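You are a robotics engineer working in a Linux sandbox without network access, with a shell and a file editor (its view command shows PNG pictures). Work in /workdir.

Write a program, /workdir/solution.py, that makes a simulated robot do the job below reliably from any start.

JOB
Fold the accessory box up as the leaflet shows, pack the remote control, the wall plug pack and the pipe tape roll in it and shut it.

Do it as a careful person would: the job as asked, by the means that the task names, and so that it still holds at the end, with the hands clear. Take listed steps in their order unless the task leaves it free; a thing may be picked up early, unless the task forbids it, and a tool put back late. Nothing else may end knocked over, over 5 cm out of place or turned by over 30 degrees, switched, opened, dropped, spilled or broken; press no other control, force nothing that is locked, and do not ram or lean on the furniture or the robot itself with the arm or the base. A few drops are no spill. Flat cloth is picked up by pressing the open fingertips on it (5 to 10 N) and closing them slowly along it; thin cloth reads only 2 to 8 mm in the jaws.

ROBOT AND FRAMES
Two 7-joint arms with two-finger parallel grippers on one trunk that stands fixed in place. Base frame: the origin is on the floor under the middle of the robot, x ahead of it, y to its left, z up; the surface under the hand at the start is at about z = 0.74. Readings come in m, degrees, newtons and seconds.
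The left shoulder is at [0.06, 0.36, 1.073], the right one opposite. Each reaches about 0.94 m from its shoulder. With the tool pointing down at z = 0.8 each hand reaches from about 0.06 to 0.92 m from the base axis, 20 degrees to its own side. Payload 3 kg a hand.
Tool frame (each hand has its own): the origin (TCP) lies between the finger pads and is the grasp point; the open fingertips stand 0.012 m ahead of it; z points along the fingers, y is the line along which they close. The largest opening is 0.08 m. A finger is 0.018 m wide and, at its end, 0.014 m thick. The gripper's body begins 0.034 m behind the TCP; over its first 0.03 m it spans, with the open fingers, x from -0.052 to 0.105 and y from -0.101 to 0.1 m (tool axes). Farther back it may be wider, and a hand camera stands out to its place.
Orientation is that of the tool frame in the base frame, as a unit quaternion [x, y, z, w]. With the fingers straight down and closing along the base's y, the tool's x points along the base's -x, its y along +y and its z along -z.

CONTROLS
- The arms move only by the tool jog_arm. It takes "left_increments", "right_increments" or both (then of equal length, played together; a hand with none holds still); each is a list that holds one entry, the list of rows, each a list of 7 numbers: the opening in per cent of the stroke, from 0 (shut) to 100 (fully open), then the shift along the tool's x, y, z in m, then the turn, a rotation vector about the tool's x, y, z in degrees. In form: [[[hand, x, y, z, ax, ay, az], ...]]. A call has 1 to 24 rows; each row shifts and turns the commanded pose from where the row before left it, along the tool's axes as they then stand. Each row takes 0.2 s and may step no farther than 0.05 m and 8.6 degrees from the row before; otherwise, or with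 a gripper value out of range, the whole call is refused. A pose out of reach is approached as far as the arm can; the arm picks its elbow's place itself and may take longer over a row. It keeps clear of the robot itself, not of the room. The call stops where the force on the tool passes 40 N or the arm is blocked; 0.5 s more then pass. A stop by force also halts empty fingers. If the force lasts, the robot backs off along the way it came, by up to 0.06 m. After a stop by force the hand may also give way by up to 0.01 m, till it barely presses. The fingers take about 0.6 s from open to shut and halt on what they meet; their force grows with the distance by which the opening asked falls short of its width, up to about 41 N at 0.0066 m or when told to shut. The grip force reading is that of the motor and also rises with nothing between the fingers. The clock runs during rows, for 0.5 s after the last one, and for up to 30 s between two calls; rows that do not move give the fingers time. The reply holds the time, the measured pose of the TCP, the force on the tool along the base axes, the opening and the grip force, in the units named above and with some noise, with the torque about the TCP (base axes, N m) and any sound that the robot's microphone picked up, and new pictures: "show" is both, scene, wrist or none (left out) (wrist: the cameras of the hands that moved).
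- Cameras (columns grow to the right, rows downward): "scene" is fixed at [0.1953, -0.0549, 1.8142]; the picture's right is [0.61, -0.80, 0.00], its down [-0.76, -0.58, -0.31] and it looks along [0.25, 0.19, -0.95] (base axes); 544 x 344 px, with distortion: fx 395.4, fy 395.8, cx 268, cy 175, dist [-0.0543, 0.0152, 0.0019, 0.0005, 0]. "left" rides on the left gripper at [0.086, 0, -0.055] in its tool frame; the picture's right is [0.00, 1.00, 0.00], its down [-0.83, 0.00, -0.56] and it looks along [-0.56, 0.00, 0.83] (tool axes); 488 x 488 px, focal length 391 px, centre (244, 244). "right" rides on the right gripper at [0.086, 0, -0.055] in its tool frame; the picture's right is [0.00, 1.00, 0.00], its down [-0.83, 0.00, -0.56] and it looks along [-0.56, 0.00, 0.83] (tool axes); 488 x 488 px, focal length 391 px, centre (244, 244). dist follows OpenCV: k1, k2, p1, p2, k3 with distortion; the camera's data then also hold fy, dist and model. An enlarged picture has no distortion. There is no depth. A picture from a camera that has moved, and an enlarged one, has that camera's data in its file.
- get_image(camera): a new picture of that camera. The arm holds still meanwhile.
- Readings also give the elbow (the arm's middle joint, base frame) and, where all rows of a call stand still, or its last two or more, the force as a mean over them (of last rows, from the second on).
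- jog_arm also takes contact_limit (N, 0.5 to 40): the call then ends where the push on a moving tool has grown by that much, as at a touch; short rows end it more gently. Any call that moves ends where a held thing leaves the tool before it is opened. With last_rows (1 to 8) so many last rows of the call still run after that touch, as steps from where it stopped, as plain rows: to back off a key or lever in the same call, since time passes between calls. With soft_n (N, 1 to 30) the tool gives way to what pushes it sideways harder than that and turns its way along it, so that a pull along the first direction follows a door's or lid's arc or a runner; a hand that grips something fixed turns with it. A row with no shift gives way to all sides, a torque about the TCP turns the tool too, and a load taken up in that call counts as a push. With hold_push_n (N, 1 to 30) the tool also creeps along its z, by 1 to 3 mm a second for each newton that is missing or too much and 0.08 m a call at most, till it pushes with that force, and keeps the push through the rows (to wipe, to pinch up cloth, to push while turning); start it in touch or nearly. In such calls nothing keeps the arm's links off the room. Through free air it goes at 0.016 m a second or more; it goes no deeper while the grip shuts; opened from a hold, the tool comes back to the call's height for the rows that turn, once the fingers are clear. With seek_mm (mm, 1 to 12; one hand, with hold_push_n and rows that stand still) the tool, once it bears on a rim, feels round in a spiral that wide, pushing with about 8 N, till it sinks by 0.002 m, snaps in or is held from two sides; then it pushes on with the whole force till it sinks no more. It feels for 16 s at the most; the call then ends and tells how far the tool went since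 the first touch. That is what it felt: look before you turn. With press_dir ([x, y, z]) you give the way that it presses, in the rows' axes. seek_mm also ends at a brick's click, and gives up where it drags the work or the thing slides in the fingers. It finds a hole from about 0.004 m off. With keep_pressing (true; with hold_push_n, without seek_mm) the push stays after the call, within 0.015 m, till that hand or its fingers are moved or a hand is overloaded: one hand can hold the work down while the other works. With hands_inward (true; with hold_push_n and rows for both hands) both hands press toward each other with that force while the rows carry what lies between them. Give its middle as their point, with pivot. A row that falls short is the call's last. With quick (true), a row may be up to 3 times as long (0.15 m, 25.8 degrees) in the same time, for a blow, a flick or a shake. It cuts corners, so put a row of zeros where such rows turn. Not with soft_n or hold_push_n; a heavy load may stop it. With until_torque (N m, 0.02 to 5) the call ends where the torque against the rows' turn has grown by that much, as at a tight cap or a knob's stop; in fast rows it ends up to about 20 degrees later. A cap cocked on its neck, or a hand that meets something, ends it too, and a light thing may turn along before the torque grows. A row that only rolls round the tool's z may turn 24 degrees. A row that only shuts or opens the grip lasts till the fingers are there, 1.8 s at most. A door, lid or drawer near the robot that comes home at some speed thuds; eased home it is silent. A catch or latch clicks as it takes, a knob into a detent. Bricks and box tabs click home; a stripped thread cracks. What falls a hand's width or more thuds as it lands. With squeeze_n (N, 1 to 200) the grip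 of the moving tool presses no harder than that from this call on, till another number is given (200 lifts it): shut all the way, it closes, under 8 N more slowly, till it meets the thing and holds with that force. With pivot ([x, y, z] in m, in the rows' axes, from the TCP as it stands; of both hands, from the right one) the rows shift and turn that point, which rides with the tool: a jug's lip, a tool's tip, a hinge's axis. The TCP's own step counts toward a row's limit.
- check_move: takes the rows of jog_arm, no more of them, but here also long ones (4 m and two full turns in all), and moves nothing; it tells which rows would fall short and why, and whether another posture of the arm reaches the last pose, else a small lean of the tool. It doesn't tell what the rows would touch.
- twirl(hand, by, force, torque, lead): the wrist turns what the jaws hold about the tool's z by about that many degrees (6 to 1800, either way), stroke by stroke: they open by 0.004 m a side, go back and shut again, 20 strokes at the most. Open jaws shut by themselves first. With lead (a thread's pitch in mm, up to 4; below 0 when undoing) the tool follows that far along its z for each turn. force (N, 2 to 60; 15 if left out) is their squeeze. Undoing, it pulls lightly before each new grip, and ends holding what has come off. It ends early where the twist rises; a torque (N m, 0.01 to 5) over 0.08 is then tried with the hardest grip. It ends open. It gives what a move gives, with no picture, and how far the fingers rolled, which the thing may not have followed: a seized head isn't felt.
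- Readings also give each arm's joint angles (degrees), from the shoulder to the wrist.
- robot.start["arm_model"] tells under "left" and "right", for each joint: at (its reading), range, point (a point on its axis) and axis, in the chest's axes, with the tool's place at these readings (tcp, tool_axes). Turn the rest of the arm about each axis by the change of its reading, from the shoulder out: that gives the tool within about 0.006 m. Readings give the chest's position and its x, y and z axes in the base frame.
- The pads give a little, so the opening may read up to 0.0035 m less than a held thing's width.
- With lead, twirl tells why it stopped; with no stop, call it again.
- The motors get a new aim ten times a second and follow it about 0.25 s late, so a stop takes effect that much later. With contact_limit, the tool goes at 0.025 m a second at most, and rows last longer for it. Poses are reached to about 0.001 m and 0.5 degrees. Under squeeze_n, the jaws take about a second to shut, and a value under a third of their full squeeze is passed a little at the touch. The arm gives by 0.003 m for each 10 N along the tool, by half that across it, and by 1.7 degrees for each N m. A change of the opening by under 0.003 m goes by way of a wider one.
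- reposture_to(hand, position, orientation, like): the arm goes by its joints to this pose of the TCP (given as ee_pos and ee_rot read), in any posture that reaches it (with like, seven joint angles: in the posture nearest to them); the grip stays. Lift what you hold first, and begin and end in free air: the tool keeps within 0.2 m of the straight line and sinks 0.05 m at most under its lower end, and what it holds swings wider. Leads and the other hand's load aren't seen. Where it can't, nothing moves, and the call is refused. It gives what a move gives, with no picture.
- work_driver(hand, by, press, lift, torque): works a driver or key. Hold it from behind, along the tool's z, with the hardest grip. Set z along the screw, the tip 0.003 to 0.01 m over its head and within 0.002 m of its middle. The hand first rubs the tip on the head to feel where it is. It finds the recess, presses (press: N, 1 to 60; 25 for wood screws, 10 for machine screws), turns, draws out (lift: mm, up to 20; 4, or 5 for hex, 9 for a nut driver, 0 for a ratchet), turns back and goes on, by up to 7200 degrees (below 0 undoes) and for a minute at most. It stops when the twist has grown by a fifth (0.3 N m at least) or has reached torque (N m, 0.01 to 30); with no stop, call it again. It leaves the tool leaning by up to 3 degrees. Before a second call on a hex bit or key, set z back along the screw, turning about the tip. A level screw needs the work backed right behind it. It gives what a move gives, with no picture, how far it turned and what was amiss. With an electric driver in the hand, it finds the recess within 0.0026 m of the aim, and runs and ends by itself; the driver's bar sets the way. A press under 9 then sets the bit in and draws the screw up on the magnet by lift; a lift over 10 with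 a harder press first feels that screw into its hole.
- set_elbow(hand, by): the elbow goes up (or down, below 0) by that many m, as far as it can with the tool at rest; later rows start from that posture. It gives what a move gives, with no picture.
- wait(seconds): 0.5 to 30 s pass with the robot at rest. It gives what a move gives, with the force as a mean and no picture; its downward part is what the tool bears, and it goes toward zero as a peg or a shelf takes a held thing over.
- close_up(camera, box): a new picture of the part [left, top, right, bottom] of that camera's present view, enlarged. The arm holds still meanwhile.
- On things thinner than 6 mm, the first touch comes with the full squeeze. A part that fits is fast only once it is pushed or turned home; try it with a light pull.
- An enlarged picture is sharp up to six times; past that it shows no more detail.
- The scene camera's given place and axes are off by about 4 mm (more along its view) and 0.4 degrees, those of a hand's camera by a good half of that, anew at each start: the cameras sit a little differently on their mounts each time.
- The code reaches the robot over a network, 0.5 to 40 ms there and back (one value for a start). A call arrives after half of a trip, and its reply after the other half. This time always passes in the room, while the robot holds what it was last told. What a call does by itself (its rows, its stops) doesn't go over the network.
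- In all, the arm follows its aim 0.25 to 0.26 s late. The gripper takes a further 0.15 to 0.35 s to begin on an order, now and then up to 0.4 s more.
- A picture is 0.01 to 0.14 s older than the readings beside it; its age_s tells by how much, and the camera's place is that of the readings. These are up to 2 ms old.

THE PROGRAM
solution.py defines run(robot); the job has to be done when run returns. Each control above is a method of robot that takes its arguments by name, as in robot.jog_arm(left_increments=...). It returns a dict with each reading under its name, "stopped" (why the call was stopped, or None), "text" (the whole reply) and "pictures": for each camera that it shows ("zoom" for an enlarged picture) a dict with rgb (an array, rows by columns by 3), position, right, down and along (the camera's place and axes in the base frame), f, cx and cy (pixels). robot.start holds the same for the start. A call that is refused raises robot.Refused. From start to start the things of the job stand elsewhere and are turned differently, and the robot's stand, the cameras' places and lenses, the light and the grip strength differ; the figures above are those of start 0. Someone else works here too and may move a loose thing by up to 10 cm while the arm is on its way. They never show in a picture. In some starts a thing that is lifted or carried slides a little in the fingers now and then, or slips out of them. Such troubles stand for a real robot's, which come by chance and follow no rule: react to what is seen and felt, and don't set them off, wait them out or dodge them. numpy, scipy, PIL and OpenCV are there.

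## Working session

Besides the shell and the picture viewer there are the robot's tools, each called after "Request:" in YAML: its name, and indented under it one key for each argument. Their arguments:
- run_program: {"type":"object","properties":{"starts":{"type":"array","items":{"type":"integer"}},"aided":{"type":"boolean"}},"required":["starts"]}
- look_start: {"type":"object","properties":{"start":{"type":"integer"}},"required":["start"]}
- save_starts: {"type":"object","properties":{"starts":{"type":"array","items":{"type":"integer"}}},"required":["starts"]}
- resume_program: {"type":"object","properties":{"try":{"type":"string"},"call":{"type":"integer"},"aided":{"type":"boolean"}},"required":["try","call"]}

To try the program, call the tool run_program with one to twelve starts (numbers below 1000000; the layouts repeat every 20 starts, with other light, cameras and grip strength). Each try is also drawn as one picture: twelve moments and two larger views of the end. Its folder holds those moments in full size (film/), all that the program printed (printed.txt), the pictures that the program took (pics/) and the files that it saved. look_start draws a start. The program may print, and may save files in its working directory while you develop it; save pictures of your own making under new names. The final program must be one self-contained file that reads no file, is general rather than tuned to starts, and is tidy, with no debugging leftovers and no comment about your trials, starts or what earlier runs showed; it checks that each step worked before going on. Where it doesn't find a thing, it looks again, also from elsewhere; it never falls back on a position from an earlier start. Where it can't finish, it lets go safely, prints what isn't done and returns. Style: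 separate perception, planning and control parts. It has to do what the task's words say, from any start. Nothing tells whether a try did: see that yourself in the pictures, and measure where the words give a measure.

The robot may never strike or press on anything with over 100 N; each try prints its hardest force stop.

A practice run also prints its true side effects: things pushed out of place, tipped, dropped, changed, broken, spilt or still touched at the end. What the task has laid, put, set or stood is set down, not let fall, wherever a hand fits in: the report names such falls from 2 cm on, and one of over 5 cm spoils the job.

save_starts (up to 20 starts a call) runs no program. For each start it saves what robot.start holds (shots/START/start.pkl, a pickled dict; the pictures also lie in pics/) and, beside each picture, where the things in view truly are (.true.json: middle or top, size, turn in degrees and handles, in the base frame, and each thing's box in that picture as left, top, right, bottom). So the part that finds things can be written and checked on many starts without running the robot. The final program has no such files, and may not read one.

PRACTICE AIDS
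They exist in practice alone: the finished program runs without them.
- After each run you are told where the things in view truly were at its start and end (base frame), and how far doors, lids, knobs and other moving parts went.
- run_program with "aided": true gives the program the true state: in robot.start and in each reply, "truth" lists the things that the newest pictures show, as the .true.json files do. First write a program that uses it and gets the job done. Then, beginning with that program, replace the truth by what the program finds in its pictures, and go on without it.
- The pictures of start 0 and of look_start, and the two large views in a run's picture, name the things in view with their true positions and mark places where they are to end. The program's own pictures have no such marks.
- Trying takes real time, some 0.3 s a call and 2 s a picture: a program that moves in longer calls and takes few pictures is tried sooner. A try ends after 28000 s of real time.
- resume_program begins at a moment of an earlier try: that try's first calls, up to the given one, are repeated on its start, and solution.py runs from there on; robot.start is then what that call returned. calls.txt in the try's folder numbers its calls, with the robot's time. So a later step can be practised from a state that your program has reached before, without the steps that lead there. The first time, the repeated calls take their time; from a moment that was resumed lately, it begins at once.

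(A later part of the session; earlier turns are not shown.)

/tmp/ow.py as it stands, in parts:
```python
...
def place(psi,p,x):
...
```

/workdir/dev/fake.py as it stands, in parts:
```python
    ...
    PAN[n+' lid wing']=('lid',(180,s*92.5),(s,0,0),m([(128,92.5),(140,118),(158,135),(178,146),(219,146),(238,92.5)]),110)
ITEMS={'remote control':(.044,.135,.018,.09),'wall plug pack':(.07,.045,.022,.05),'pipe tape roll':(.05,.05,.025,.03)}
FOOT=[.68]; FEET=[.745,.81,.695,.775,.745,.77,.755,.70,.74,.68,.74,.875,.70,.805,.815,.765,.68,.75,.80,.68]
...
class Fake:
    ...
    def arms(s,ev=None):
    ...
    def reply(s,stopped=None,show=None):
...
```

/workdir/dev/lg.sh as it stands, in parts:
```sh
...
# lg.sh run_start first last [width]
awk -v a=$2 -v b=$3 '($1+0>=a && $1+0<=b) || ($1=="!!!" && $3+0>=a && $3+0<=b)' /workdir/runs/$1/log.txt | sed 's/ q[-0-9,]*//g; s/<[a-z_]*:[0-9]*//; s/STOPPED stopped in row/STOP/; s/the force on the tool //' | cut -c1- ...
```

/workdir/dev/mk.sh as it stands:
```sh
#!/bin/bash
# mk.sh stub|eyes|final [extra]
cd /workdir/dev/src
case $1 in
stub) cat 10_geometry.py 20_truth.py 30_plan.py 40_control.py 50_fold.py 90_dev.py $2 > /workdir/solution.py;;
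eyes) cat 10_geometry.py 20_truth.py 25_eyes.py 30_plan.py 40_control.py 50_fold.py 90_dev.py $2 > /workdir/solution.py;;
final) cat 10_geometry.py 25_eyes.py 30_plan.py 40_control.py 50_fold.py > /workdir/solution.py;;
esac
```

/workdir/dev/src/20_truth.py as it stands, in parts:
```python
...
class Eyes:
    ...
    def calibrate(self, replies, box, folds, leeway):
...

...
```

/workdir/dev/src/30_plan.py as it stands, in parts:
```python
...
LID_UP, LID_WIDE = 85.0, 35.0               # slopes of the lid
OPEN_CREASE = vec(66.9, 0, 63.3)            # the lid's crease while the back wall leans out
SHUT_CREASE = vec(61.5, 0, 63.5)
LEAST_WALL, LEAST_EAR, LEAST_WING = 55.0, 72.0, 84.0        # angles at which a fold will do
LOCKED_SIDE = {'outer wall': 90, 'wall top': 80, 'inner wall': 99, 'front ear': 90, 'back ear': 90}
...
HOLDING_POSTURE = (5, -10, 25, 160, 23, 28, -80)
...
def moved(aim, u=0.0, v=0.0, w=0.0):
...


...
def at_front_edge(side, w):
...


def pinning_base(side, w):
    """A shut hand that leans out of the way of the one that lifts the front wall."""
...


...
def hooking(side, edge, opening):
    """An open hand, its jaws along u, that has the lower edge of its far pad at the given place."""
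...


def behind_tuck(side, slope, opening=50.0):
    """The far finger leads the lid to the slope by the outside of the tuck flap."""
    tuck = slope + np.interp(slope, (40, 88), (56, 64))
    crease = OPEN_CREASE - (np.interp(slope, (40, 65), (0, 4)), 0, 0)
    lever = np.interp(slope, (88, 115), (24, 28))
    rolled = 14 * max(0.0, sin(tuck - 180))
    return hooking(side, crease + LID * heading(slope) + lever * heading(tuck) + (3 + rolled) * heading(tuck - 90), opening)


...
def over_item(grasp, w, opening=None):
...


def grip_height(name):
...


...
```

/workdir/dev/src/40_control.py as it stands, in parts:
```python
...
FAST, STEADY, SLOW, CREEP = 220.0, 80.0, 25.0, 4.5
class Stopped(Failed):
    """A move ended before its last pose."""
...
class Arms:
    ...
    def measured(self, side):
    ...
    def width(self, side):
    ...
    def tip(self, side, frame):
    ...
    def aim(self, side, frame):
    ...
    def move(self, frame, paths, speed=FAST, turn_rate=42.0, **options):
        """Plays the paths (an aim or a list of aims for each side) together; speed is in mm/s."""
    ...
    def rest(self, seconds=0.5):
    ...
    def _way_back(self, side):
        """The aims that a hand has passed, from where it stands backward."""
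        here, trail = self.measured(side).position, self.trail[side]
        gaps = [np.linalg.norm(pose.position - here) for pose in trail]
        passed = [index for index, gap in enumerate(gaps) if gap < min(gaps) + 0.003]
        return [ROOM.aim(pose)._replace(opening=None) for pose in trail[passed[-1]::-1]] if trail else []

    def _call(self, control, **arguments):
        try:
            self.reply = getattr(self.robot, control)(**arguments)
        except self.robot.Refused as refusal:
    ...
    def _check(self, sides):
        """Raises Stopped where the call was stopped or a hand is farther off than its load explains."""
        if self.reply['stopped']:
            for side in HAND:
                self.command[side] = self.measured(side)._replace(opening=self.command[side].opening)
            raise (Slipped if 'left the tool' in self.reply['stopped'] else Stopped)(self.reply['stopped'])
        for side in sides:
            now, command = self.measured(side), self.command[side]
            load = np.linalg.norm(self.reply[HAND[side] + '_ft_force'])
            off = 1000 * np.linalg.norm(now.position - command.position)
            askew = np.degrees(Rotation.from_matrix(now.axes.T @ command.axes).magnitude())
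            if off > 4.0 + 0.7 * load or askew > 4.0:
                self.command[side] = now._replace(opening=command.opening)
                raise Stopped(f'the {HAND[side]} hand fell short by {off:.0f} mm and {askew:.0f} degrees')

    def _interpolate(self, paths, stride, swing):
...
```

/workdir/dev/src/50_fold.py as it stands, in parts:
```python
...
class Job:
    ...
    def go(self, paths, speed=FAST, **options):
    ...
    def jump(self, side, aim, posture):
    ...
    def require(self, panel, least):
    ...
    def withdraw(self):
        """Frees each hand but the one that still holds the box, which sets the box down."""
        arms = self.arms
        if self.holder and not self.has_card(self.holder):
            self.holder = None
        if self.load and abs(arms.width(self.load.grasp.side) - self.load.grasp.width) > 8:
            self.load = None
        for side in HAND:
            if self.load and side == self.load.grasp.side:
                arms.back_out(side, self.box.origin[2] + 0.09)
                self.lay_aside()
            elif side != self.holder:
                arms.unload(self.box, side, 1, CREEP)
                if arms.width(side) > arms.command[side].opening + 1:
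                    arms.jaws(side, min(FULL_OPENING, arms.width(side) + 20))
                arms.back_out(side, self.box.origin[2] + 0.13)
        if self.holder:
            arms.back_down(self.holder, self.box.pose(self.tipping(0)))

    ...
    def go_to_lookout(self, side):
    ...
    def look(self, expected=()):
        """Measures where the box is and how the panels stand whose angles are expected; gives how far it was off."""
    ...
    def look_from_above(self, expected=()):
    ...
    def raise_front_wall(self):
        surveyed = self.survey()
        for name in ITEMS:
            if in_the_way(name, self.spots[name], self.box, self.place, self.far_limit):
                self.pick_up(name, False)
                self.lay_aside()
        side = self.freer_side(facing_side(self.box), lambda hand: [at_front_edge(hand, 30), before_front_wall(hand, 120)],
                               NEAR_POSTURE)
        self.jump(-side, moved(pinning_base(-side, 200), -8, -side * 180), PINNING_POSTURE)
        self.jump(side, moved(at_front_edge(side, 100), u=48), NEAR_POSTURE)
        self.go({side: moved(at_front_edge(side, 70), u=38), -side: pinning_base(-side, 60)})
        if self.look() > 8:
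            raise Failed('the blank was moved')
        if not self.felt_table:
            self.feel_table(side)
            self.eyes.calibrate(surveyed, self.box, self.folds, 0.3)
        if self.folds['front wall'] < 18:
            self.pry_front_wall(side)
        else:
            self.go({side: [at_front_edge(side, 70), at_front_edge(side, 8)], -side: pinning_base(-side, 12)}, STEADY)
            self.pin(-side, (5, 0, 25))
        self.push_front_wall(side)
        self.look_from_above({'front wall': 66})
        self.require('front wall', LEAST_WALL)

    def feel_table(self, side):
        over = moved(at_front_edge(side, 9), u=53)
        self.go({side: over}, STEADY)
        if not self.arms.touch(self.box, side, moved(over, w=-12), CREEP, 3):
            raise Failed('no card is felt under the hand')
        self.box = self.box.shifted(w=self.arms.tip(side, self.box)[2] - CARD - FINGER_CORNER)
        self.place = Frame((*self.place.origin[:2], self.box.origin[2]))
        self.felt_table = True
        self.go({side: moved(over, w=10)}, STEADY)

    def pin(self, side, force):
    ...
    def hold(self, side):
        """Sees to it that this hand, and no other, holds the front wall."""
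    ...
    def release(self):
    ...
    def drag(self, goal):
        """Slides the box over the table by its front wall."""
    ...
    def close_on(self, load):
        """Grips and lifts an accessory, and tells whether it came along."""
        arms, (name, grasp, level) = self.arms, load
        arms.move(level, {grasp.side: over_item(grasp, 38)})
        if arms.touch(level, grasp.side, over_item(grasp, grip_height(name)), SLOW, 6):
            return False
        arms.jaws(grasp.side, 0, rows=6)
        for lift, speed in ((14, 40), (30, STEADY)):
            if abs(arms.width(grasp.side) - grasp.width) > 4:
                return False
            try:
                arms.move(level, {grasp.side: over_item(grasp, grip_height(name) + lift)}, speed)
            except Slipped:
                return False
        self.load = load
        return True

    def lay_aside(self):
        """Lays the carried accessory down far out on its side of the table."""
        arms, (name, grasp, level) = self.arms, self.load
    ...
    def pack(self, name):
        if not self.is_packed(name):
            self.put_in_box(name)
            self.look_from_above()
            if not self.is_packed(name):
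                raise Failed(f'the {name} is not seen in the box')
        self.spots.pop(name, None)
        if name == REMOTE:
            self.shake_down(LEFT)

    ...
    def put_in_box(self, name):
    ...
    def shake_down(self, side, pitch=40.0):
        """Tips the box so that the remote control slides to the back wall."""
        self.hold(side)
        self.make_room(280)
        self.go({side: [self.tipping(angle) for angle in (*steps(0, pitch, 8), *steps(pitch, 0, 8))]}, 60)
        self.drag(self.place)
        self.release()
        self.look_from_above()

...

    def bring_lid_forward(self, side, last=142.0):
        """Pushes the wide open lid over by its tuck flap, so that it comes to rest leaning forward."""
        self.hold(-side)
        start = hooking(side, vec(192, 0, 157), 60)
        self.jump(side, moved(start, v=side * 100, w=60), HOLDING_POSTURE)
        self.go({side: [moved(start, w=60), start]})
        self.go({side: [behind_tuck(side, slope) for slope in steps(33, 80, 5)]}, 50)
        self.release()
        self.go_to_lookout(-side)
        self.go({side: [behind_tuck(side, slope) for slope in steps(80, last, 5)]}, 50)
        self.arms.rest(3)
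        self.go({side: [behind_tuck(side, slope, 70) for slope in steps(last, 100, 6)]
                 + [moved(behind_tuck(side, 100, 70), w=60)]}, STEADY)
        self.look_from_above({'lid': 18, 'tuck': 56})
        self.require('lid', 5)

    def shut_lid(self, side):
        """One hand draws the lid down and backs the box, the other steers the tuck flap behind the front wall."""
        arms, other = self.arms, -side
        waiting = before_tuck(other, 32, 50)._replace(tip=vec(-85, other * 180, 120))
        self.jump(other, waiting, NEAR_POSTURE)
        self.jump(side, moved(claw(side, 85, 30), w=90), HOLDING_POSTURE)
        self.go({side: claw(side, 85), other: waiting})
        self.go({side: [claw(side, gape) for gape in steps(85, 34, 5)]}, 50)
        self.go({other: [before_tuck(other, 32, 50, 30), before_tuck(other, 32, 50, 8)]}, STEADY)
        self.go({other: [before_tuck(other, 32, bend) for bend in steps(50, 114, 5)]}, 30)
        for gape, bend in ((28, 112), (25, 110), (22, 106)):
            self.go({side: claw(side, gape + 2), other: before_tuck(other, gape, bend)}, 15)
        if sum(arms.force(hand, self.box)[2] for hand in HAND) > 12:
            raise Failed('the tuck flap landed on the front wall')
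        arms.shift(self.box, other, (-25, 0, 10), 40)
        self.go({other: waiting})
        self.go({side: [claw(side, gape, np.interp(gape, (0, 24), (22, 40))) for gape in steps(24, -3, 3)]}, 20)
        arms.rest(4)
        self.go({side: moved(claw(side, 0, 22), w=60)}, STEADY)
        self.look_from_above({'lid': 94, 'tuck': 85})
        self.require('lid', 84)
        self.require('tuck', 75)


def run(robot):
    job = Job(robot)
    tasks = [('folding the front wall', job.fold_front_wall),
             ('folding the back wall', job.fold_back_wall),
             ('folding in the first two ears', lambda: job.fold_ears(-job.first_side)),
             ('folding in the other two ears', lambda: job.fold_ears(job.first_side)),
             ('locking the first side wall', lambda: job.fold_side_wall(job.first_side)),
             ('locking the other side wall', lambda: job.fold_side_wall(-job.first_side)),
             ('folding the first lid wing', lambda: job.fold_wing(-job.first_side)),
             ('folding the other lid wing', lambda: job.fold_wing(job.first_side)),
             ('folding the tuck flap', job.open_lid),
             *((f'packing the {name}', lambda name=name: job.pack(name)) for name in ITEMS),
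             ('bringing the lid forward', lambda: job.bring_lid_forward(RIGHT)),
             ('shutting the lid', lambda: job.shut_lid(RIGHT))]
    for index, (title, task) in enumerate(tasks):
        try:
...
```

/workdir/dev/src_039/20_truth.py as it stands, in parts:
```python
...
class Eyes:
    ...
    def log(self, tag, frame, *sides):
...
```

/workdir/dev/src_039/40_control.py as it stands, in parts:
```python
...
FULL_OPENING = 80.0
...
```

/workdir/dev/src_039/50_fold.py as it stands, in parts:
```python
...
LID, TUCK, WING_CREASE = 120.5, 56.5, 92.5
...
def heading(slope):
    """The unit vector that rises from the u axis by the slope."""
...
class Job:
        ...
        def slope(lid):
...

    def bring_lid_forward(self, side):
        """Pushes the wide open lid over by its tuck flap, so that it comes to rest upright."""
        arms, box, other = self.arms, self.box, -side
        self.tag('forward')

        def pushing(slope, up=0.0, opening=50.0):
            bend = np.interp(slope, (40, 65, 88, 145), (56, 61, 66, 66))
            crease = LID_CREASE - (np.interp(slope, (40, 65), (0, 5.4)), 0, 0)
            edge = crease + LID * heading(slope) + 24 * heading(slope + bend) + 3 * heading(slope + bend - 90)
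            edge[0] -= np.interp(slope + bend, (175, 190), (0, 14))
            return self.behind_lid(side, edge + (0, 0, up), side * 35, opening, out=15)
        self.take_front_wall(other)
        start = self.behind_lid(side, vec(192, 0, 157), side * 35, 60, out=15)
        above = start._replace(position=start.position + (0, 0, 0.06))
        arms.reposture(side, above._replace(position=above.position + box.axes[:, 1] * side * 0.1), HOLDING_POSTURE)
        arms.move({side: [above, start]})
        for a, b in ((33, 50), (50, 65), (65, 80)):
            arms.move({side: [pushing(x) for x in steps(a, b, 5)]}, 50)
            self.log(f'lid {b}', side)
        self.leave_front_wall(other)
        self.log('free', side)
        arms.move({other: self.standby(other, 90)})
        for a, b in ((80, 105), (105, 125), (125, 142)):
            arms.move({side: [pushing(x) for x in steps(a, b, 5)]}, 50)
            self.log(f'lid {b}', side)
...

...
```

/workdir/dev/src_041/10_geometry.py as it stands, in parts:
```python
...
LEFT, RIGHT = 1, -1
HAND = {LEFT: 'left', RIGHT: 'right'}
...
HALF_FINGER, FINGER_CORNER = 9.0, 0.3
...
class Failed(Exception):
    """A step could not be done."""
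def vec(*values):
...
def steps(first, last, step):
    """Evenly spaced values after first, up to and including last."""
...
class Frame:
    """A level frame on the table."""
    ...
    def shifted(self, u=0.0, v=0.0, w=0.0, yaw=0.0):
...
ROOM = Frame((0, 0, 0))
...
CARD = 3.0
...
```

```bash
cd /workdir/runs; grep -H "left the tool" 04[12]_*/log.txt | grep -v '!!!' | sed 's/ q[-0-9,]*//g' | cut -c1-150; echo; for d in 042_*; do echo $d; grep -E "ITEM|SEEN" $d/log.txt | awk '{printf "%s; ", $0}' | sed 's/ITEM //g; s/SEEN //g; s/remote control/rc/g; s/wall plug pack/wp/g; s/pipe tape roll/tp/g; s/like //g; s/  */ /g' | cut -c1-2300; echo; done | head -6
```

```text
041_start10/log.txt:127 268.2 roll_inner_wall:6<fold_side_wall:2 box[2,-1,2]y-1 bw=83 lbe=90 lfe=93 liw=72 low=89 lwt=80 lw=1 | l [-0.0,90.3,28.9] F[-
041_start3/log.txt:125 260.3 roll_inner_wall:6<fold_side_wall:2 box[1,-1,2]y1 bw=80 rbe=90 rfe=94 riw=95 row=89 rwt=55 rw=1 | l [-62.0,67.8,26.5] F[0,
041_start3/log.txt:127 263.1 roll_inner_wall:7<fold_side_wall:2 box[1,0,2]y0 bw=81 rfe=90 riw=110 rwt=52 | l [-61.7,68.5,26.8] F[0,-1,2] o2.7 | r [0.9
041_start4/log.txt: 16  23.4 pick_up:18<move_aside:3 wpp[409,-248,751]y77 | r [68.6,-317.6,44.6] F[0,-1,1] o0.1 STOPPED stopped in row 3 (right hand):
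042_start31/log.txt: 16  53.6 lay_aside:7<raise_front_wall:5  | l [-47.6,305.1,40.6] F[-1,1,-1] o0.2 | r [9.0,-238.4,319.9] F[-1,1,0] o80.4 STOPPED st

042_start23
 7 rc 0.91 [-1.6, -1.1]; 7 wp 0.85 [0.4, -1.0]; 7 tp 0.94 [0.5, 0.0]; 11 fit 1.00 err [0.0, 0.2] 0.2; 36 fit 0.97 bw 0/? l -0/? t 1/? fw 0/? low -0/0 liw 0/-0 row -0/0 riw 1/-0 err [-0.4, 0.9] -0.2; 43 rc 0.91 [-1.4, -0.9]; 43 wp 0.86 [0.6, -0.9]; 43 tp 0.94 [0.8, -0.0]; 47 fit 1.00 err [-0.0, 0.2] -0.2; 76 fit 0.97 fw 64/64 err [-0.5, 1.4] -0.1; 79 fit 0.98 err [-0.2, 1.5] -0.2; 105 fit 0.97 bw 69/68 l 6/7 err [1.0, 0.8] 0.0; 126 fit 0.96 bw 69/68 l 5/7 lfe 94/92 lbe 92/91 err [1.0, 1.4] 0.0; 147 fit 0.98 bw 67/69 l 8/7 rfe 92/95 rbe 88/89 err [1.0, 1.5] 0.0; 177 fit 0.97 bw 83/84 l 8/8 row 92/90 err [0.0, -0.4] 0.0; 206 fit 1.00 bw 86/86 l 7/8 low 90/90 err [0.0, 2.1] 0.0; 215 fit 0.99 l -5/-2 lw 102/? err [1.0, 2.0] 0.0; 230 fit 0.92 l -5/-2 rw 94/? err [2.0, 0.3] 0.6; 247 fit 0.97 l -49/? t 53/55 err [-0.6, 1.1] 0.1; 247 rc 0.31 None; 250 rc 0.89 [-0.4, -1.9]; 257 fit 0.96 err [-0.5, 0.4] 0.5; 264 fit 0.97 err [-0.2, 1.3] 0.1; 264 rc 0.86 [-0.8, -1.8]; 267 fit 0.99 err [0.2, 0.9] 0.3; 277 fit 0.97 err [-1.0, 0.9] 0.1; 277 wp 0.37 None; 280 wp 0.84 [2.3, 1.1]; 287 fit 0.93 err [-0.4, 0.9] 0.2; 293 fit 0.97 err [-1.0, 0.9] 0.1; 293 wp 0.90 [-0.6, -0.5]; 293 tp 0.43 None; 296 tp 0.87 [-0.7, -0.5]; 303 fit 0.90 err [-0.3, -0.1] 0.3; 310 fit 0.97 err [-0.3, 1.3] -0.1; 310 tp 0.90 [0.8, -0.2]; 313 fit 0.99 err [0.1, 1.0] 0.2; 329 fit 1.00 l 17/17 t 56/56 err [0.1, 1.1] -0.0; 347 fit 0.99 l 89/95 t 85/84; 

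042_start29
 7 rc 0.91 [0.5, -0.2]; 7 wp 0.82 [-0.2, 0.2]; 7 tp 0.93 [0.5, -0.3]; 11 rc 0.90 [0.5, -0.2]; 25 wp 0.84 [0.3, -0.3]; 39 fit 0.90 err [1.2, 1.0] 0.2; 71 fit 0.97 fw 64/? err [-0.6, -0.2] -0.1; 74 fit 0.95 err [-0.4, -0.5] -0.1; 100 fit 0.96 bw 68/68 l 4/3 err [1.3, 0.3] 0.0; 121 fit 0.98 bw 70/69 l 2/3 rfe 94/94 rbe 94/92 err [1.3, 0.2] 0.0; 142 fit 0.95 bw 67/68 l 4/3 lfe 94/93 lbe 92/92 err [0.3, 0.0] 0.0; 173 fit 0.98 bw 82/84 l 6/4 low 94/90 err [-0.7, 0.5] 0.0; 202 fit 0.98 bw 85/86 l 5/4 row 92/90 err [0.3, -0.7] 0.0; 211 fit 0.98 l -4/-2 rw 96/98 err [0.3, -0.3] 0.0; 226 fit 0.89 l -5/-2 lw 100/? err [0.3, 0.3] 0.0; 243 fit 0.99 l -47/? t 55/56 err [-1.2, -0.1] 0.3; 243 rc 0.30 None; 246 rc 0.90 [0.2, -0.9]; 253 fit 0.96 err [-1.3, -0.7] 0.4; 260 fit 1.00 err [-1.1, 0.0] 0.3; 260 rc 0.84 [0.7, -0.6]; 263 fit 0.99 err [-0.9, -0.5] 0.6; 273 fit 1.00 err [-0.5, -0.1] 0.1; 273 wp 0.37 None; 276 wp 0.84 [0.0, -0.1]; 283 fit 0.96 err [0.1, 0.3] -0.0; 289 fit 1.00 err [-0.4, 0.0] 0.1; 289 wp 0.89 [0.0, 0.9]; 289 tp 0.43 None; 292 tp 0.85 [0.5, 0.7]; 299 fit 0.96 err [0.3, -0.4] 0.0; 306 fit 1.00 err [-1.1, 0.4] -0.1; 306 tp 0.89 [0.9, 1.1]; 309 fit 0.96 err [-0.9, 0.1] 0.1; 325 fit 0.96 l 19/18 t 56/56 err [1.7, 0.3] -0.0; 343 fit 0.96 l 92/95 t 85/84; 
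```

```bash
cd /workdir/dev; cp -r src src_042; python - <<'E'
def sub(f,pairs):
    s=open(f).read()
    for a,b in pairs:
        assert s.count(a)==1,(f,a,s.count(a))
        s=s.replace(a,b)
    open(f,'w').write(s)
sub('src/40_control.py',[('''        for side in sides:
            now, command = self.measured(side), self.command[side]
            load = np.linalg.norm(self.reply[HAND[side] + '_ft_force'])
            off = 1000 * np.linalg.norm(now.position - command.position)
            askew = np.degrees(Rotation.from_matrix(now.axes.T @ command.axes).magnitude())
            if off > 4.0 + 0.7 * load or askew > 4.0:
                self.command[side] = now._replace(opening=command.opening)
                raise Stopped(f'the {HAND[side]} hand fell short by {off:.0f} mm and {askew:.0f} degrees')
''','''        if not all(self._arrived(side, 2.5) for side in sides):
            self.rest()
        short = [side for side in sides if not self._arrived(side, 5.0)]
        if short:
            self._accept(short)
            raise Stopped(f'the {HAND[short[0]]} hand fell short of its aim')

    def _arrived(self, side, within):
        now, command = self.measured(side), self.command[side]
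        off = 1000 * np.linalg.norm(now.position - command.position)
        askew = np.degrees(Rotation.from_matrix(now.axes.T @ command.axes).magnitude())
        return off < within + 0.7 * np.linalg.norm(self.reply[HAND[side] + '_ft_force']) and askew < 4.0

    def _accept(self, sides):
        """Takes the measured poses for the commanded ones, as the robot does after a stop."""
        for side in sides:
            self.command[side] = self.measured(side)._replace(opening=self.command[side].opening)
'''),
('''            for side in HAND:
                self.command[side] = self.measured(side)._replace(opening=self.command[side].opening)
            raise (Slipped''','''            self._accept(HAND)
            raise (Slipped'''),
('''        """Raises Stopped where the call was stopped or a hand is farther off than its load explains."""''',
'''        """Raises Stopped where the call was stopped or a hand settles farther off than its load explains."""'''),
('''        passed = [index for index, gap in enumerate(gaps) if gap < min(gaps) + 0.003]
        return [ROOM.aim(pose)._replace(opening=None) for pose in trail[passed[-1]::-1]] if trail else []
''','''        passed = [index for index, gap in enumerate(gaps) if gap < min(gaps) + 0.003]
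        for pose in trail[passed[-1]::-1] if trail else []:
            if np.linalg.norm(pose.position - here) > 0.008:
                here = pose.position
                yield ROOM.aim(pose)._replace(opening=None)
'''),
])
sub('src/30_plan.py',[('''def behind_tuck(side, slope, opening=50.0):''','''def astride_tuck(side, slope):
    """The jaws stand on both sides of the tuck flap of a lid that rests at the slope."""
    return hooking(side, OPEN_CREASE + LID * heading(slope) + 20 * heading(slope + 56) + (30, 0, 0),
                   np.interp(slope, (40, 60), (60, FULL_OPENING)))


def behind_tuck(side, slope, opening=50.0):'''),
('''LEAST_WALL, LEAST_EAR, LEAST_WING = 55.0, 72.0, 84.0        # angles at which a fold will do''',
'''LEAST_WALL, LEAST_EAR, LEAST_WING, LEAST_LID = 55.0, 72.0, 84.0, 5.0        # angles at which a fold will do''')])
sub('src/50_fold.py',[('tries=5','tries=6'),
('''        self.go({side: moved(at_front_edge(side, 70), u=38), -side: pinning_base(-side, 60)})
        if self.look() > 8:
            raise Failed('the blank was moved')
        if not self.felt_table:
''','''        self.hover_over_blank(side)
        if not self.felt_table:
'''),
('''    def feel_table(self, side):
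''','''    def hover_over_blank(self, side):
        self.go({side: moved(at_front_edge(side, 70), u=38), -side: pinning_base(-side, 60)})
        if self.look() > 8:
            raise Failed('the blank was moved')

    def feel_table(self, side):
'''),
('''        self.box = self.box.shifted(w=self.arms.tip(side, self.box)[2] - CARD - FINGER_CORNER)
        self.place = Frame((*self.place.origin[:2], self.box.origin[2]))
        self.felt_table = True
        self.go({side: moved(over, w=10)}, STEADY)
''','''        rise = self.arms.tip(side, self.box)[2] - CARD - FINGER_CORNER
        self.hover_over_blank(side)
        self.box = self.box.shifted(w=rise)
        self.place = Frame((*self.place.origin[:2], self.box.origin[2]))
        self.felt_table = True
'''),
('''            self.eyes.calibrate(surveyed, self.box, self.folds, 0.3)
''','''            self.eyes.calibrate(surveyed, self.box, self.folds, 0.3)
'''),
('''        for lift, speed in ((14, 40), (30, STEADY)):
            if abs(arms.width(grasp.side) - grasp.width) > 4:
                return False
            try:
                arms.move(level, {grasp.side: over_item(grasp, grip_height(name) + lift)}, speed)
            except Slipped:
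                return False
        self.load = load
        return True
''','''        try:
            for lift, speed in ((14, 40), (30, STEADY)):
                if self.has_item(grasp):
                    arms.move(level, {grasp.side: over_item(grasp, grip_height(name) + lift)}, speed)
        except Slipped:
            return False
        self.load = load if self.has_item(grasp) else None
        return bool(self.load)

    def has_item(self, grasp):
        return abs(self.arms.width(grasp.side) - grasp.width) < 4
'''),
('''        if self.load and abs(arms.width(self.load.grasp.side) - self.load.grasp.width) > 8:
''','''        if self.load and not self.has_item(self.load.grasp):
'''),
('''    def bring_lid_forward(self, side, last=142.0):
        """Pushes the wide open lid over by its tuck flap, so that it comes to rest leaning forward."""
        self.hold(-side)
        start = hooking(side, vec(192, 0, 157), 60)
        self.jump(side, moved(start, v=side * 100, w=60), HOLDING_POSTURE)
        self.go({side: [moved(start, w=60), start]})
        self.go({side: [behind_tuck(side, slope) for slope in steps(33, 80, 5)]}, 50)
        self.release()
        self.go_to_lookout(-side)
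        self.go({side: [behind_tuck(side, slope) for slope in steps(80, last, 5)]}, 50)
        self.arms.rest(3)
        self.go({side: [behind_tuck(side, slope, 70) for slope in steps(last, 100, 6)]
                 + [moved(behind_tuck(side, 100, 70), w=60)]}, STEADY)
        self.look_from_above({'lid': 18, 'tuck': 56})
        self.require('lid', 5)
''','''    def bring_lid_forward(self, side):
        if self.folds['lid'] < LEAST_LID:
            self.push_lid_over(side)
        self.look_from_above({'lid': 18, 'tuck': 56})
        self.require('lid', LEAST_LID)

    def push_lid_over(self, side, last=142.0):
        """Pushes the open lid over by its tuck flap, so that it comes to rest leaning forward."""
        first = LID_UP + self.folds['lid']
        upright = max(first, 80.0)
        if first < 70:
            self.hold(-side)
            self.drag(self.place)
        start = astride_tuck(side, first)
        self.jump(side, moved(start, v=side * 100, w=60), HOLDING_POSTURE)
        self.go({side: [moved(start, w=60), start]})
        self.go({side: [behind_tuck(side, slope) for slope in steps(first - 5, upright, 5)]}, 50)
        self.release()
        self.go_to_lookout(-side)
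        self.go({side: [behind_tuck(side, slope) for slope in steps(upright, last, 5)]}, 50)
        self.arms.rest(3)
        self.go({side: [behind_tuck(side, slope, 70) for slope in steps(last, 100, 6)]
                 + [moved(behind_tuck(side, 100, 70), w=60)]}, STEADY)
'''),
('job.bring_lid_forward(RIGHT)','job.bring_lid_forward(LEFT)'),('job.shut_lid(RIGHT)','job.shut_lid(LEFT)'),
('''            self.put_in_box(name)
            self.look_from_above()
''','''            self.put_in_box(name)
            self.look_from_above({'lid': self.folds['lid']})
'''),
])
E
grep -n "calibrate" src/50_fold.py; sed -n '/def raise_front_wall/,/def pin/p' src/50_fold.py
```

```text
116:            self.box = self.eyes.calibrate(replies, self.box, self.folds, 2.0)
177:            self.eyes.calibrate(surveyed, self.box, self.folds, 0.3)
    def raise_front_wall(self):
        surveyed = self.survey()
        for name in ITEMS:
            if in_the_way(name, self.spots[name], self.box, self.place, self.far_limit):
                self.pick_up(name, False)
                self.lay_aside()
        side = self.freer_side(facing_side(self.box), lambda hand: [at_front_edge(hand, 30), before_front_wall(hand, 120)],
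                               NEAR_POSTURE)
        self.jump(-side, moved(pinning_base(-side, 200), -8, -side * 180), PINNING_POSTURE)
        self.jump(side, moved(at_front_edge(side, 100), u=48), NEAR_POSTURE)
        self.hover_over_blank(side)
        if not self.felt_table:
            self.feel_table(side)
            self.eyes.calibrate(surveyed, self.box, self.folds, 0.3)
        if self.folds['front wall'] < 18:
            self.pry_front_wall(side)
        else:
            self.go({side: [at_front_edge(side, 70), at_front_edge(side, 8)], -side: pinning_base(-side, 12)}, STEADY)
            self.pin(-side, (5, 0, 25))
        self.push_front_wall(side)
        self.look_from_above({'front wall': 66})
        self.require('front wall', LEAST_WALL)

    def hover_over_blank(self, side):
        self.go({side: moved(at_front_edge(side, 70), u=38), -side: pinning_base(-side, 60)})
        if self.look() > 8:
            raise Failed('the blank was moved')

    def feel_table(self, side):
        over = moved(at_front_edge(side, 9), u=53)
        self.go({side: over}, STEADY)
        if not self.arms.touch(self.box, side, moved(over, w=-12), CREEP, 3):
            raise Failed('no card is felt under the hand')
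        rise = self.arms.tip(side, self.box)[2] - CARD - FINGER_CORNER
        self.hover_over_blank(side)
        self.box = self.box.shifted(w=rise)
        self.place = Frame((*self.place.origin[:2], self.box.origin[2]))
        self.felt_table = True

    def pin(self, side, force):
```

```bash
cd /workdir/dev; cat > st.py <<'E'
"""summary of perception accuracy and failures over run folders"""
import sys,glob,re,numpy as np
for d in sorted(sum((glob.glob(f'/workdir/runs/{a}*') for a in sys.argv[1:]),[])):
    try: L=open(d+'/log.txt').read().splitlines()
    except FileNotFoundError: continue
    fit=[];err=[];ang={};like=[];none=[];ie=[]
    for l in L:
        if ' SEEN ' in l:
            fit.append((float(l.split()[3]),l.split()[0]))
            m=re.search(r'err \[(.*), (.*)\] (.*)',l)
            if m: err.append((round(float(np.hypot(float(m[1]),float(m[2]))),1),l.split()[0]))
            for k,a,b in re.findall(r'(\w+) (-?\d+)/(-?\d+)',l):
                if abs(int(a)-int(b))>5: ang[f'{l.split()[0]}:{k}']=f'{a}/{b}'
        if ' ITEM ' in l:
            v=float(re.search(r'like (\S+)',l)[1]); (none if l.endswith('None') else like).append((v,l.split()[0]))
            m=re.search(r'\[(.*), (.*)\]',l)
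            if m: ie.append(round(float(np.hypot(float(m[1]),float(m[2]))),1))
    print(d.split('/')[-1],'fit',min(fit,default=0),'err',max(err,default=0),'like',min(like,default=0),'none',max(none,default=0),'item',max(ie,default=0),ang)
E
python st.py 042; (python t.py 8 > /tmp/f8.txt 2>&1 &); python t.py 13 > /tmp/f13.txt 2>&1; sleep 10; grep -h -E "^(The box|Gave|EXC|!!!|calls|push_lid|shut_lid)" /tmp/f8.txt /tmp/f13.txt | cut -c1-160; ./mk.sh eyes
```

```text
042_start23 fit (0.9, '303') err (2.2, '215') like (0.84, '280') none (0.43, '293') item 2.5 {'347:l': '89/95'}
042_start29 fit (0.89, '226') err (1.7, '325') like (0.82, '7') none (0.43, '289') item 1.4 {}
042_start31 fit (0.92, '343') err (4.3, '387') like (0.76, '336') none (0.41, '31') item 1.8 {'387:t': '76/84'}
042_start36 fit (0.92, '329') err (2.7, '228') like (0.77, '293') none (0.43, '290') item 2.1 {}
042_start39 fit (0.88, '364') err (3.0, '184') like (0.81, '219') none (0.39, '280') item 4.0 {'337:t': '100/45'}
042_start44 fit (0.83, '242') err (1.7, '161') like (0.79, '371') none (0.42, '384') item 1.5 {}
The box is folded, packed and shut.
push_lid_over  gap 0.037 hand l6b lim 22 l4 low 0.115 rl7 side 0.48  left body/tuck flap 6@534; right body/right lid wing 10@536; right body/front wall 11@531
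shut_lid       gap 0.034 hand hand lim 3 r4 low 0.119 ll7 side 0.5  right body/tuck flap 0@573; right body/lid 2@571; right body/right lid wing 7@572
calls 343 time 591 hardest 25
The box is folded, packed and shut.
push_lid_over  gap 0.037 hand l6b lim 22 l4 low 0.115 rl7 side 0.48  left body/tuck flap 6@514; right body/front wall 11@517
shut_lid       gap 0.034 hand hand lim 4 r4 low 0.119 ll7 side 0.5  right body/tuck flap 0@553; right body/lid 2@551; right body/right lid wing 7@552
calls 330 time 571 hardest 25
```

```bash
cd /workdir/dev; python - <<'E'
s=open('src/50_fold.py').read()
s=s.replace("        self.require('lid', 84)\n        self.require('tuck', 75)\n","        self.require('lid', 82)\n")
open('src/50_fold.py','w').write(s)
E
./mk.sh eyes
```

```text
(no output)
```

Request:
run_program:
  starts: [20,25,26,28,32,33,34,35,37,38]
  aided: true

```text
start 20: the program ran to its end; ended at 748 s after 359 calls; force stops 0; side effects: none; picture: runs/043_start20/film.png
truly, at the start (base frame, m): accessory box middle [0.394, 0.073, 0.741], turned -88.0 degrees; remote control middle [0.367, 0.462, 0.749], turned 127.0 degrees; accessory box inside top [0.398, 0.074, 0.743], turned -88.0 degrees; wall plug pack middle [0.417, -0.291, 0.751], turned 64.0 degrees; pipe tape roll middle [0.547, -0.165, 0.752], turned 112.0 degrees; accessory box left lid wing middle [0.574, 0.196, 0.741], turned to 0.0 degrees (shut 90.0, open 0.0); accessory box left back ear middle [0.48, 0.204, 0.741], turned to 0.0 degrees (shut 90.0, open 0.0); accessory box left inner wall middle [0.385, 0.277, 0.741], turned to 0.0 degrees (shut 90.0, open 0.0); accessory box right lid wing middle [0.584, -0.034, 0.741], turned to 0.0 degrees (shut 90.0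, open 0.0); accessory box left wall top middle [0.387, 0.243, 0.741], turned to 0.0 degrees (shut 90.0, open 0.0); accessory box left outer wall middle [0.388, 0.208, 0.741], turned to 0.0 degrees (shut 90.0, open 0.0); accessory box right back ear middle [0.49, -0.05, 0.741], turned to 0.0 degrees (shut 90.0, open 0.0); accessory box right inner wall middle [0.402, -0.131, 0.741], turned to 0.0 degrees (shut 90.0, open 0.0); accessory box lid middle [0.578, 0.081, 0.741], turned to -0.0 degrees (shut 90.0, open 0.0); accessory box right wall top middle [0.4, -0.096, 0.741], turned to 0.0 degrees (shut 90.0, open 0.0); accessory box back wall middle [0.487, 0.077, 0.741], turned to -0.0 degrees (shut 90.0, open 0.0)
truly, at the end (base frame, m): accessory box left wall top middle [0.457, 0.104, 0.805], turned to 80.8 degrees (shut 90.0, open 0.0); accessory box right wall top middle [0.472, -0.096, 0.805], turned to 81.6 degrees (shut 90.0, open 0.0); accessory box left outer wall middle [0.457, 0.107, 0.773], turned to 89.6 degrees (shut 90.0, open 0.0); accessory box left lid wing middle [0.462, 0.093, 0.779], turned to 97.5 degrees (shut 90.0, open 0.0); accessory box left inner wall middle [0.458, 0.1, 0.775], turned to 98.5 degrees (shut 90.0, open 0.0); accessory box right outer wall middle [0.473, -0.099, 0.773], turned to 89.6 degrees (shut 90.0, open 0.0); accessory box right lid wing middle [0.475, -0.086, 0.779], turned to 94.7 degrees (shut 90.0, open 0.0); accessory box right front ear middle [0.435, -0.099, 0.775], turned to 89.8 degrees (shut 90.0, open 0.0); accessory box right inner wall middle [0.472, -0.092, 0.774], turned to 97.7 degrees (shut 90.0, open 0.0); accessory box left front ear middle [0.42, 0.101, 0.775], turned to 89.7 degrees (shut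 90.0, open 0.0); accessory box lid middle [0.469, 0.004, 0.802], turned to 94.1 degrees (shut 90.0, open 0.0); accessory box back wall middle [0.527, 0.009, 0.773], turned to 88.1 degrees (shut 90.0, open 0.0); accessory box tuck flap middle [0.408, -0.001, 0.772], turned to 85.0 degrees (shut 90.0, open 0.0); accessory box front wall middle [0.4, -0.001, 0.773], turned to 83.7 degrees (shut 90.0, open 0.0)
truly, parts that move: accessory box left lid wing turns from 90 (shut) to 0 (open) degrees: 0 at the start, -0.4 to 172 on the way, 97.5 at the end; accessory box left back ear turns from 90 (shut) to 0 (open) degrees: 0 at the start, 0 to 159 on the way, 89.5 at the end; accessory box left inner wall turns from 90 (shut) to 0 (open) degrees: 0 at the start, 0 to 109.5 on the way, 98.5 at the end; accessory box right lid wing turns from 90 (shut) to 0 (open) degrees: 0 at the start, 0 to 172 on the way, 94.7 at the end; accessory box left wall top turns from 90 (shut) to 0 (open) degrees: 0 at the start, 0 to 95.9 on the way, 80.8 at the end; accessory box left outer wall turns from 90 (shut) to 0 (open) degrees: 0 at the start, 0 to 90.5 on the way, 89.6 at the end; accessory box right back ear turns from 90 (shut) to 0 (open) degrees: 0 at the start, -4.6 to 160.3 on the way, 89.5 at the end; accessory box right inner wall turns from 90 (shut) to 0 (open) degrees: 0 at the start, 0 to 109.8 on the way, 97.7 at the end
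The box is folded, packed and shut.

start 25: the program ran to its end; ended at 790 s after 360 calls; force stops 2, the hardest at 40 N; side effects: none; picture: runs/043_start25/film.png
truly, at the start (base frame, m): accessory box middle [0.447, -0.026, 0.741], turned -91.0 degrees; remote control middle [0.367, 0.353, 0.749], turned -74.0 degrees; accessory box inside top [0.451, -0.026, 0.743], turned -91.0 degrees; wall plug pack middle [0.587, -0.264, 0.751], turned 143.0 degrees; pipe tape roll middle [0.488, -0.338, 0.752], turned 22.0 degrees; accessory box right inner wall middle [0.443, -0.23, 0.741], turned to 0.0 degrees (shut 90.0, open 0.0); accessory box right wall top middle [0.444, -0.195, 0.741], turned to 0.0 degrees (shut 90.0, open 0.0); accessory box right back ear middle [0.536, -0.155, 0.741], turned to 0.0 degrees (shut 90.0, open 0.0); accessory box right outer wall middle [0.445, -0.161, 0.741], turned to 0.0 degrees (shut 90.0, open 0.0); accessory box right lid wing middle [0.63, -0.145, 0.741], turned to 0.0 degrees (shut 90.0, open 0.0); accessory box right front ear middle [0.353, -0.151, 0.741], turned to -0.0 degrees (shut 90.0, open 0.0); accessory box left lid wing middle [0.635, 0.086, 0.741], turned to 0.0 degrees (shut 90.0, open 0.0); accessory box left back ear middle [0.541, 0.1, 0.741], turned to 0.0 degrees (shut 90.0, open 0.0); accessory box back wall middle [0.54, -0.027, 0.741], turned to -0.0 degrees (shut 90.0, open 0.0); leaflet middle [0.845, -0.049, 0.873], turned -91.0 degrees; accessory box lid middle [0.632, -0.029, 0.741], turned to -0.0 degrees (shut 90.0, open 0.0)
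truly, at the end (base frame, m): accessory box left wall top middle [0.459, 0.105, 0.805], turned to 81.0 degrees (shut 90.0, open 0.0); accessory box right wall top middle [0.473, -0.095, 0.805], turned to 81.7 degrees (shut 90.0, open 0.0); accessory box left outer wall middle [0.458, 0.109, 0.773], turned to 89.6 degrees (shut 90.0, open 0.0); accessory box left lid wing middle [0.463, 0.094, 0.779], turned to 97.3 degrees (shut 90.0, open 0.0); accessory box left inner wall middle [0.459, 0.102, 0.775], turned to 98.2 degrees (shut 90.0, open 0.0); accessory box right outer wall middle [0.473, -0.098, 0.773], turned to 89.6 degrees (shut 90.0, open 0.0); accessory box right lid wing middle [0.476, -0.084, 0.779], turned to 95.8 degrees (shut 90.0, open 0.0); accessory box right front ear middle [0.435, -0.097, 0.775], turned to 89.8 degrees (shut 90.0, open 0.0); accessory box right inner wall middle [0.472, -0.091, 0.774], turned to 97.6 degrees (shut 90.0, open 0.0); accessory box left front ear middle [0.421, 0.103, 0.775], turned to 89.7 degrees (shut 90.0, open 0.0); accessory box lid middle [0.469, 0.006, 0.802], turned to 94.1 degrees (shut 90.0, open 0.0); accessory box back wall middle [0.528, 0.01, 0.773], turned to 88.1 degrees (shut 90.0, open 0.0); accessory box tuck flap middle [0.409, 0.001, 0.772], turned to 85.1 degrees (shut 90.0, open 0.0); accessory box front wall middle [0.401, 0.001, 0.773], turned to 83.7 degrees (shut 90.0, open 0.0)
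truly, parts that move: accessory box right inner wall turns from 90 (shut) to 0 (open) degrees: 0 at the start, 0 to 110 on the way, 97.6 at the end; accessory box right wall top turns from 90 (shut) to 0 (open) degrees: 0 at the start, 0 to 81.7 on the way, 81.7 at the end; accessory box right back ear turns from 90 (shut) to 0 (open) degrees: 0 at the start, -4.1 to 157.7 on the way, 89.5 at the end; accessory box right outer wall turns from 90 (shut) to 0 (open) degrees: 0 at the start, -2.7 to 90.5 on the way, 89.6 at the end; accessory box right lid wing turns from 90 (shut) to 0 (open) degrees: 0 at the start, 0 to 172 on the way, 95.8 at the end; accessory box right front ear turns from 90 (shut) to 0 (open) degrees: -0 at the start, -0 to 162.7 on the way, 89.8 at the end; accessory box left lid wing turns from 90 (shut) to 0 (open) degrees: 0 at the start, -0.3 to 172 on the way, 97.3 at the end; accessory box left back ear turns from 90 (shut) to 0 (open) degrees: 0 at the start, 0 to 160.2 on the way, 89.5 at the end
!!! FAIL 86 ['swing_base_over', 'go'] stopped in row 9 (right hand): the force on the tool passed its limit at 40 N (the readings are from
The box is folded, packed and shut.

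start 26: the program ran to its end; ended at 685 s after 323 calls; force stops 0; side effects: none; picture: runs/043_start26/film.png
truly, at the start (base frame, m): accessory box middle [0.413, -0.012, 0.741], turned -82.0 degrees; remote control middle [0.498, 0.349, 0.749], turned 45.0 degrees; accessory box inside top [0.417, -0.012, 0.743], turned -82.0 degrees; wall plug pack middle [0.567, -0.33, 0.751], turned -175.0 degrees; pipe tape roll middle [0.397, -0.373, 0.752], turned -145.0 degrees; accessory box left lid wing middle [0.582, 0.127, 0.741], turned to 0.0 degrees (shut 90.0, open 0.0); accessory box tuck flap middle [0.683, 0.024, 0.741], turned to -0.0 degrees (shut 90.0, open 0.0); accessory box lid middle [0.596, 0.012, 0.741], turned to -0.0 degrees (shut 90.0, open 0.0); leaflet middle [0.848, -0.078, 0.873], turned -90.0 degrees; accessory box left back ear middle [0.487, 0.126, 0.741], turned to 0.0 degrees (shut 90.0, open 0.0); accessory box back wall middle [0.506, 0.0, 0.741], turned to -0.0 degrees (shut 90.0, open 0.0); accessory box right lid wing middle [0.612, -0.102, 0.741], turned to 0.0 degrees (shut 90.0, open 0.0); accessory box right inner wall middle [0.44, -0.215, 0.741], turned to 0.0 degrees (shut 90.0, open 0.0); accessory box left outer wall middle [0.395, 0.122, 0.741], turned to 0.0 degrees (shut 90.0, open 0.0); accessory box left wall top middle [0.391, 0.156, 0.741], turned to 0.0 degrees (shut 90.0, open 0.0); accessory box right wall top middle [0.436, -0.181, 0.741], turned to 0.0 degrees (shut 90.0, open 0.0)
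truly, at the end (base frame, m): accessory box left wall top middle [0.459, 0.104, 0.805], turned to 81.1 degrees (shut 90.0, open 0.0); accessory box right wall top middle [0.474, -0.096, 0.805], turned to 82.4 degrees (shut 90.0, open 0.0); accessory box left outer wall middle [0.459, 0.107, 0.773], turned to 89.6 degrees (shut 90.0, open 0.0); accessory box left lid wing middle [0.464, 0.093, 0.779], turned to 97.4 degrees (shut 90.0, open 0.0); accessory box left inner wall middle [0.459, 0.1, 0.775], turned to 98.2 degrees (shut 90.0, open 0.0); accessory box right outer wall middle [0.474, -0.1, 0.773], turned to 89.6 degrees (shut 90.0, open 0.0); accessory box right lid wing middle [0.477, -0.086, 0.779], turned to 95.5 degrees (shut 90.0, open 0.0); accessory box right front ear middle [0.436, -0.099, 0.775], turned to 89.8 degrees (shut 90.0, open 0.0); accessory box right inner wall middle [0.473, -0.093, 0.774], turned to 96.8 degrees (shut 90.0, open 0.0); accessory box left front ear middle [0.422, 0.101, 0.775], turned to 89.6 degrees (shut 90.0, open 0.0); accessory box lid middle [0.471, 0.004, 0.802], turned to 94.6 degrees (shut 90.0, open 0.0); accessory box back wall middle [0.529, 0.008, 0.773], turned to 87.6 degrees (shut 90.0, open 0.0); accessory box tuck flap middle [0.409, -0.001, 0.772], turned to 84.4 degrees (shut 90.0, open 0.0); accessory box front wall middle [0.402, -0.001, 0.773], turned to 83.7 degrees (shut 90.0, open 0.0)
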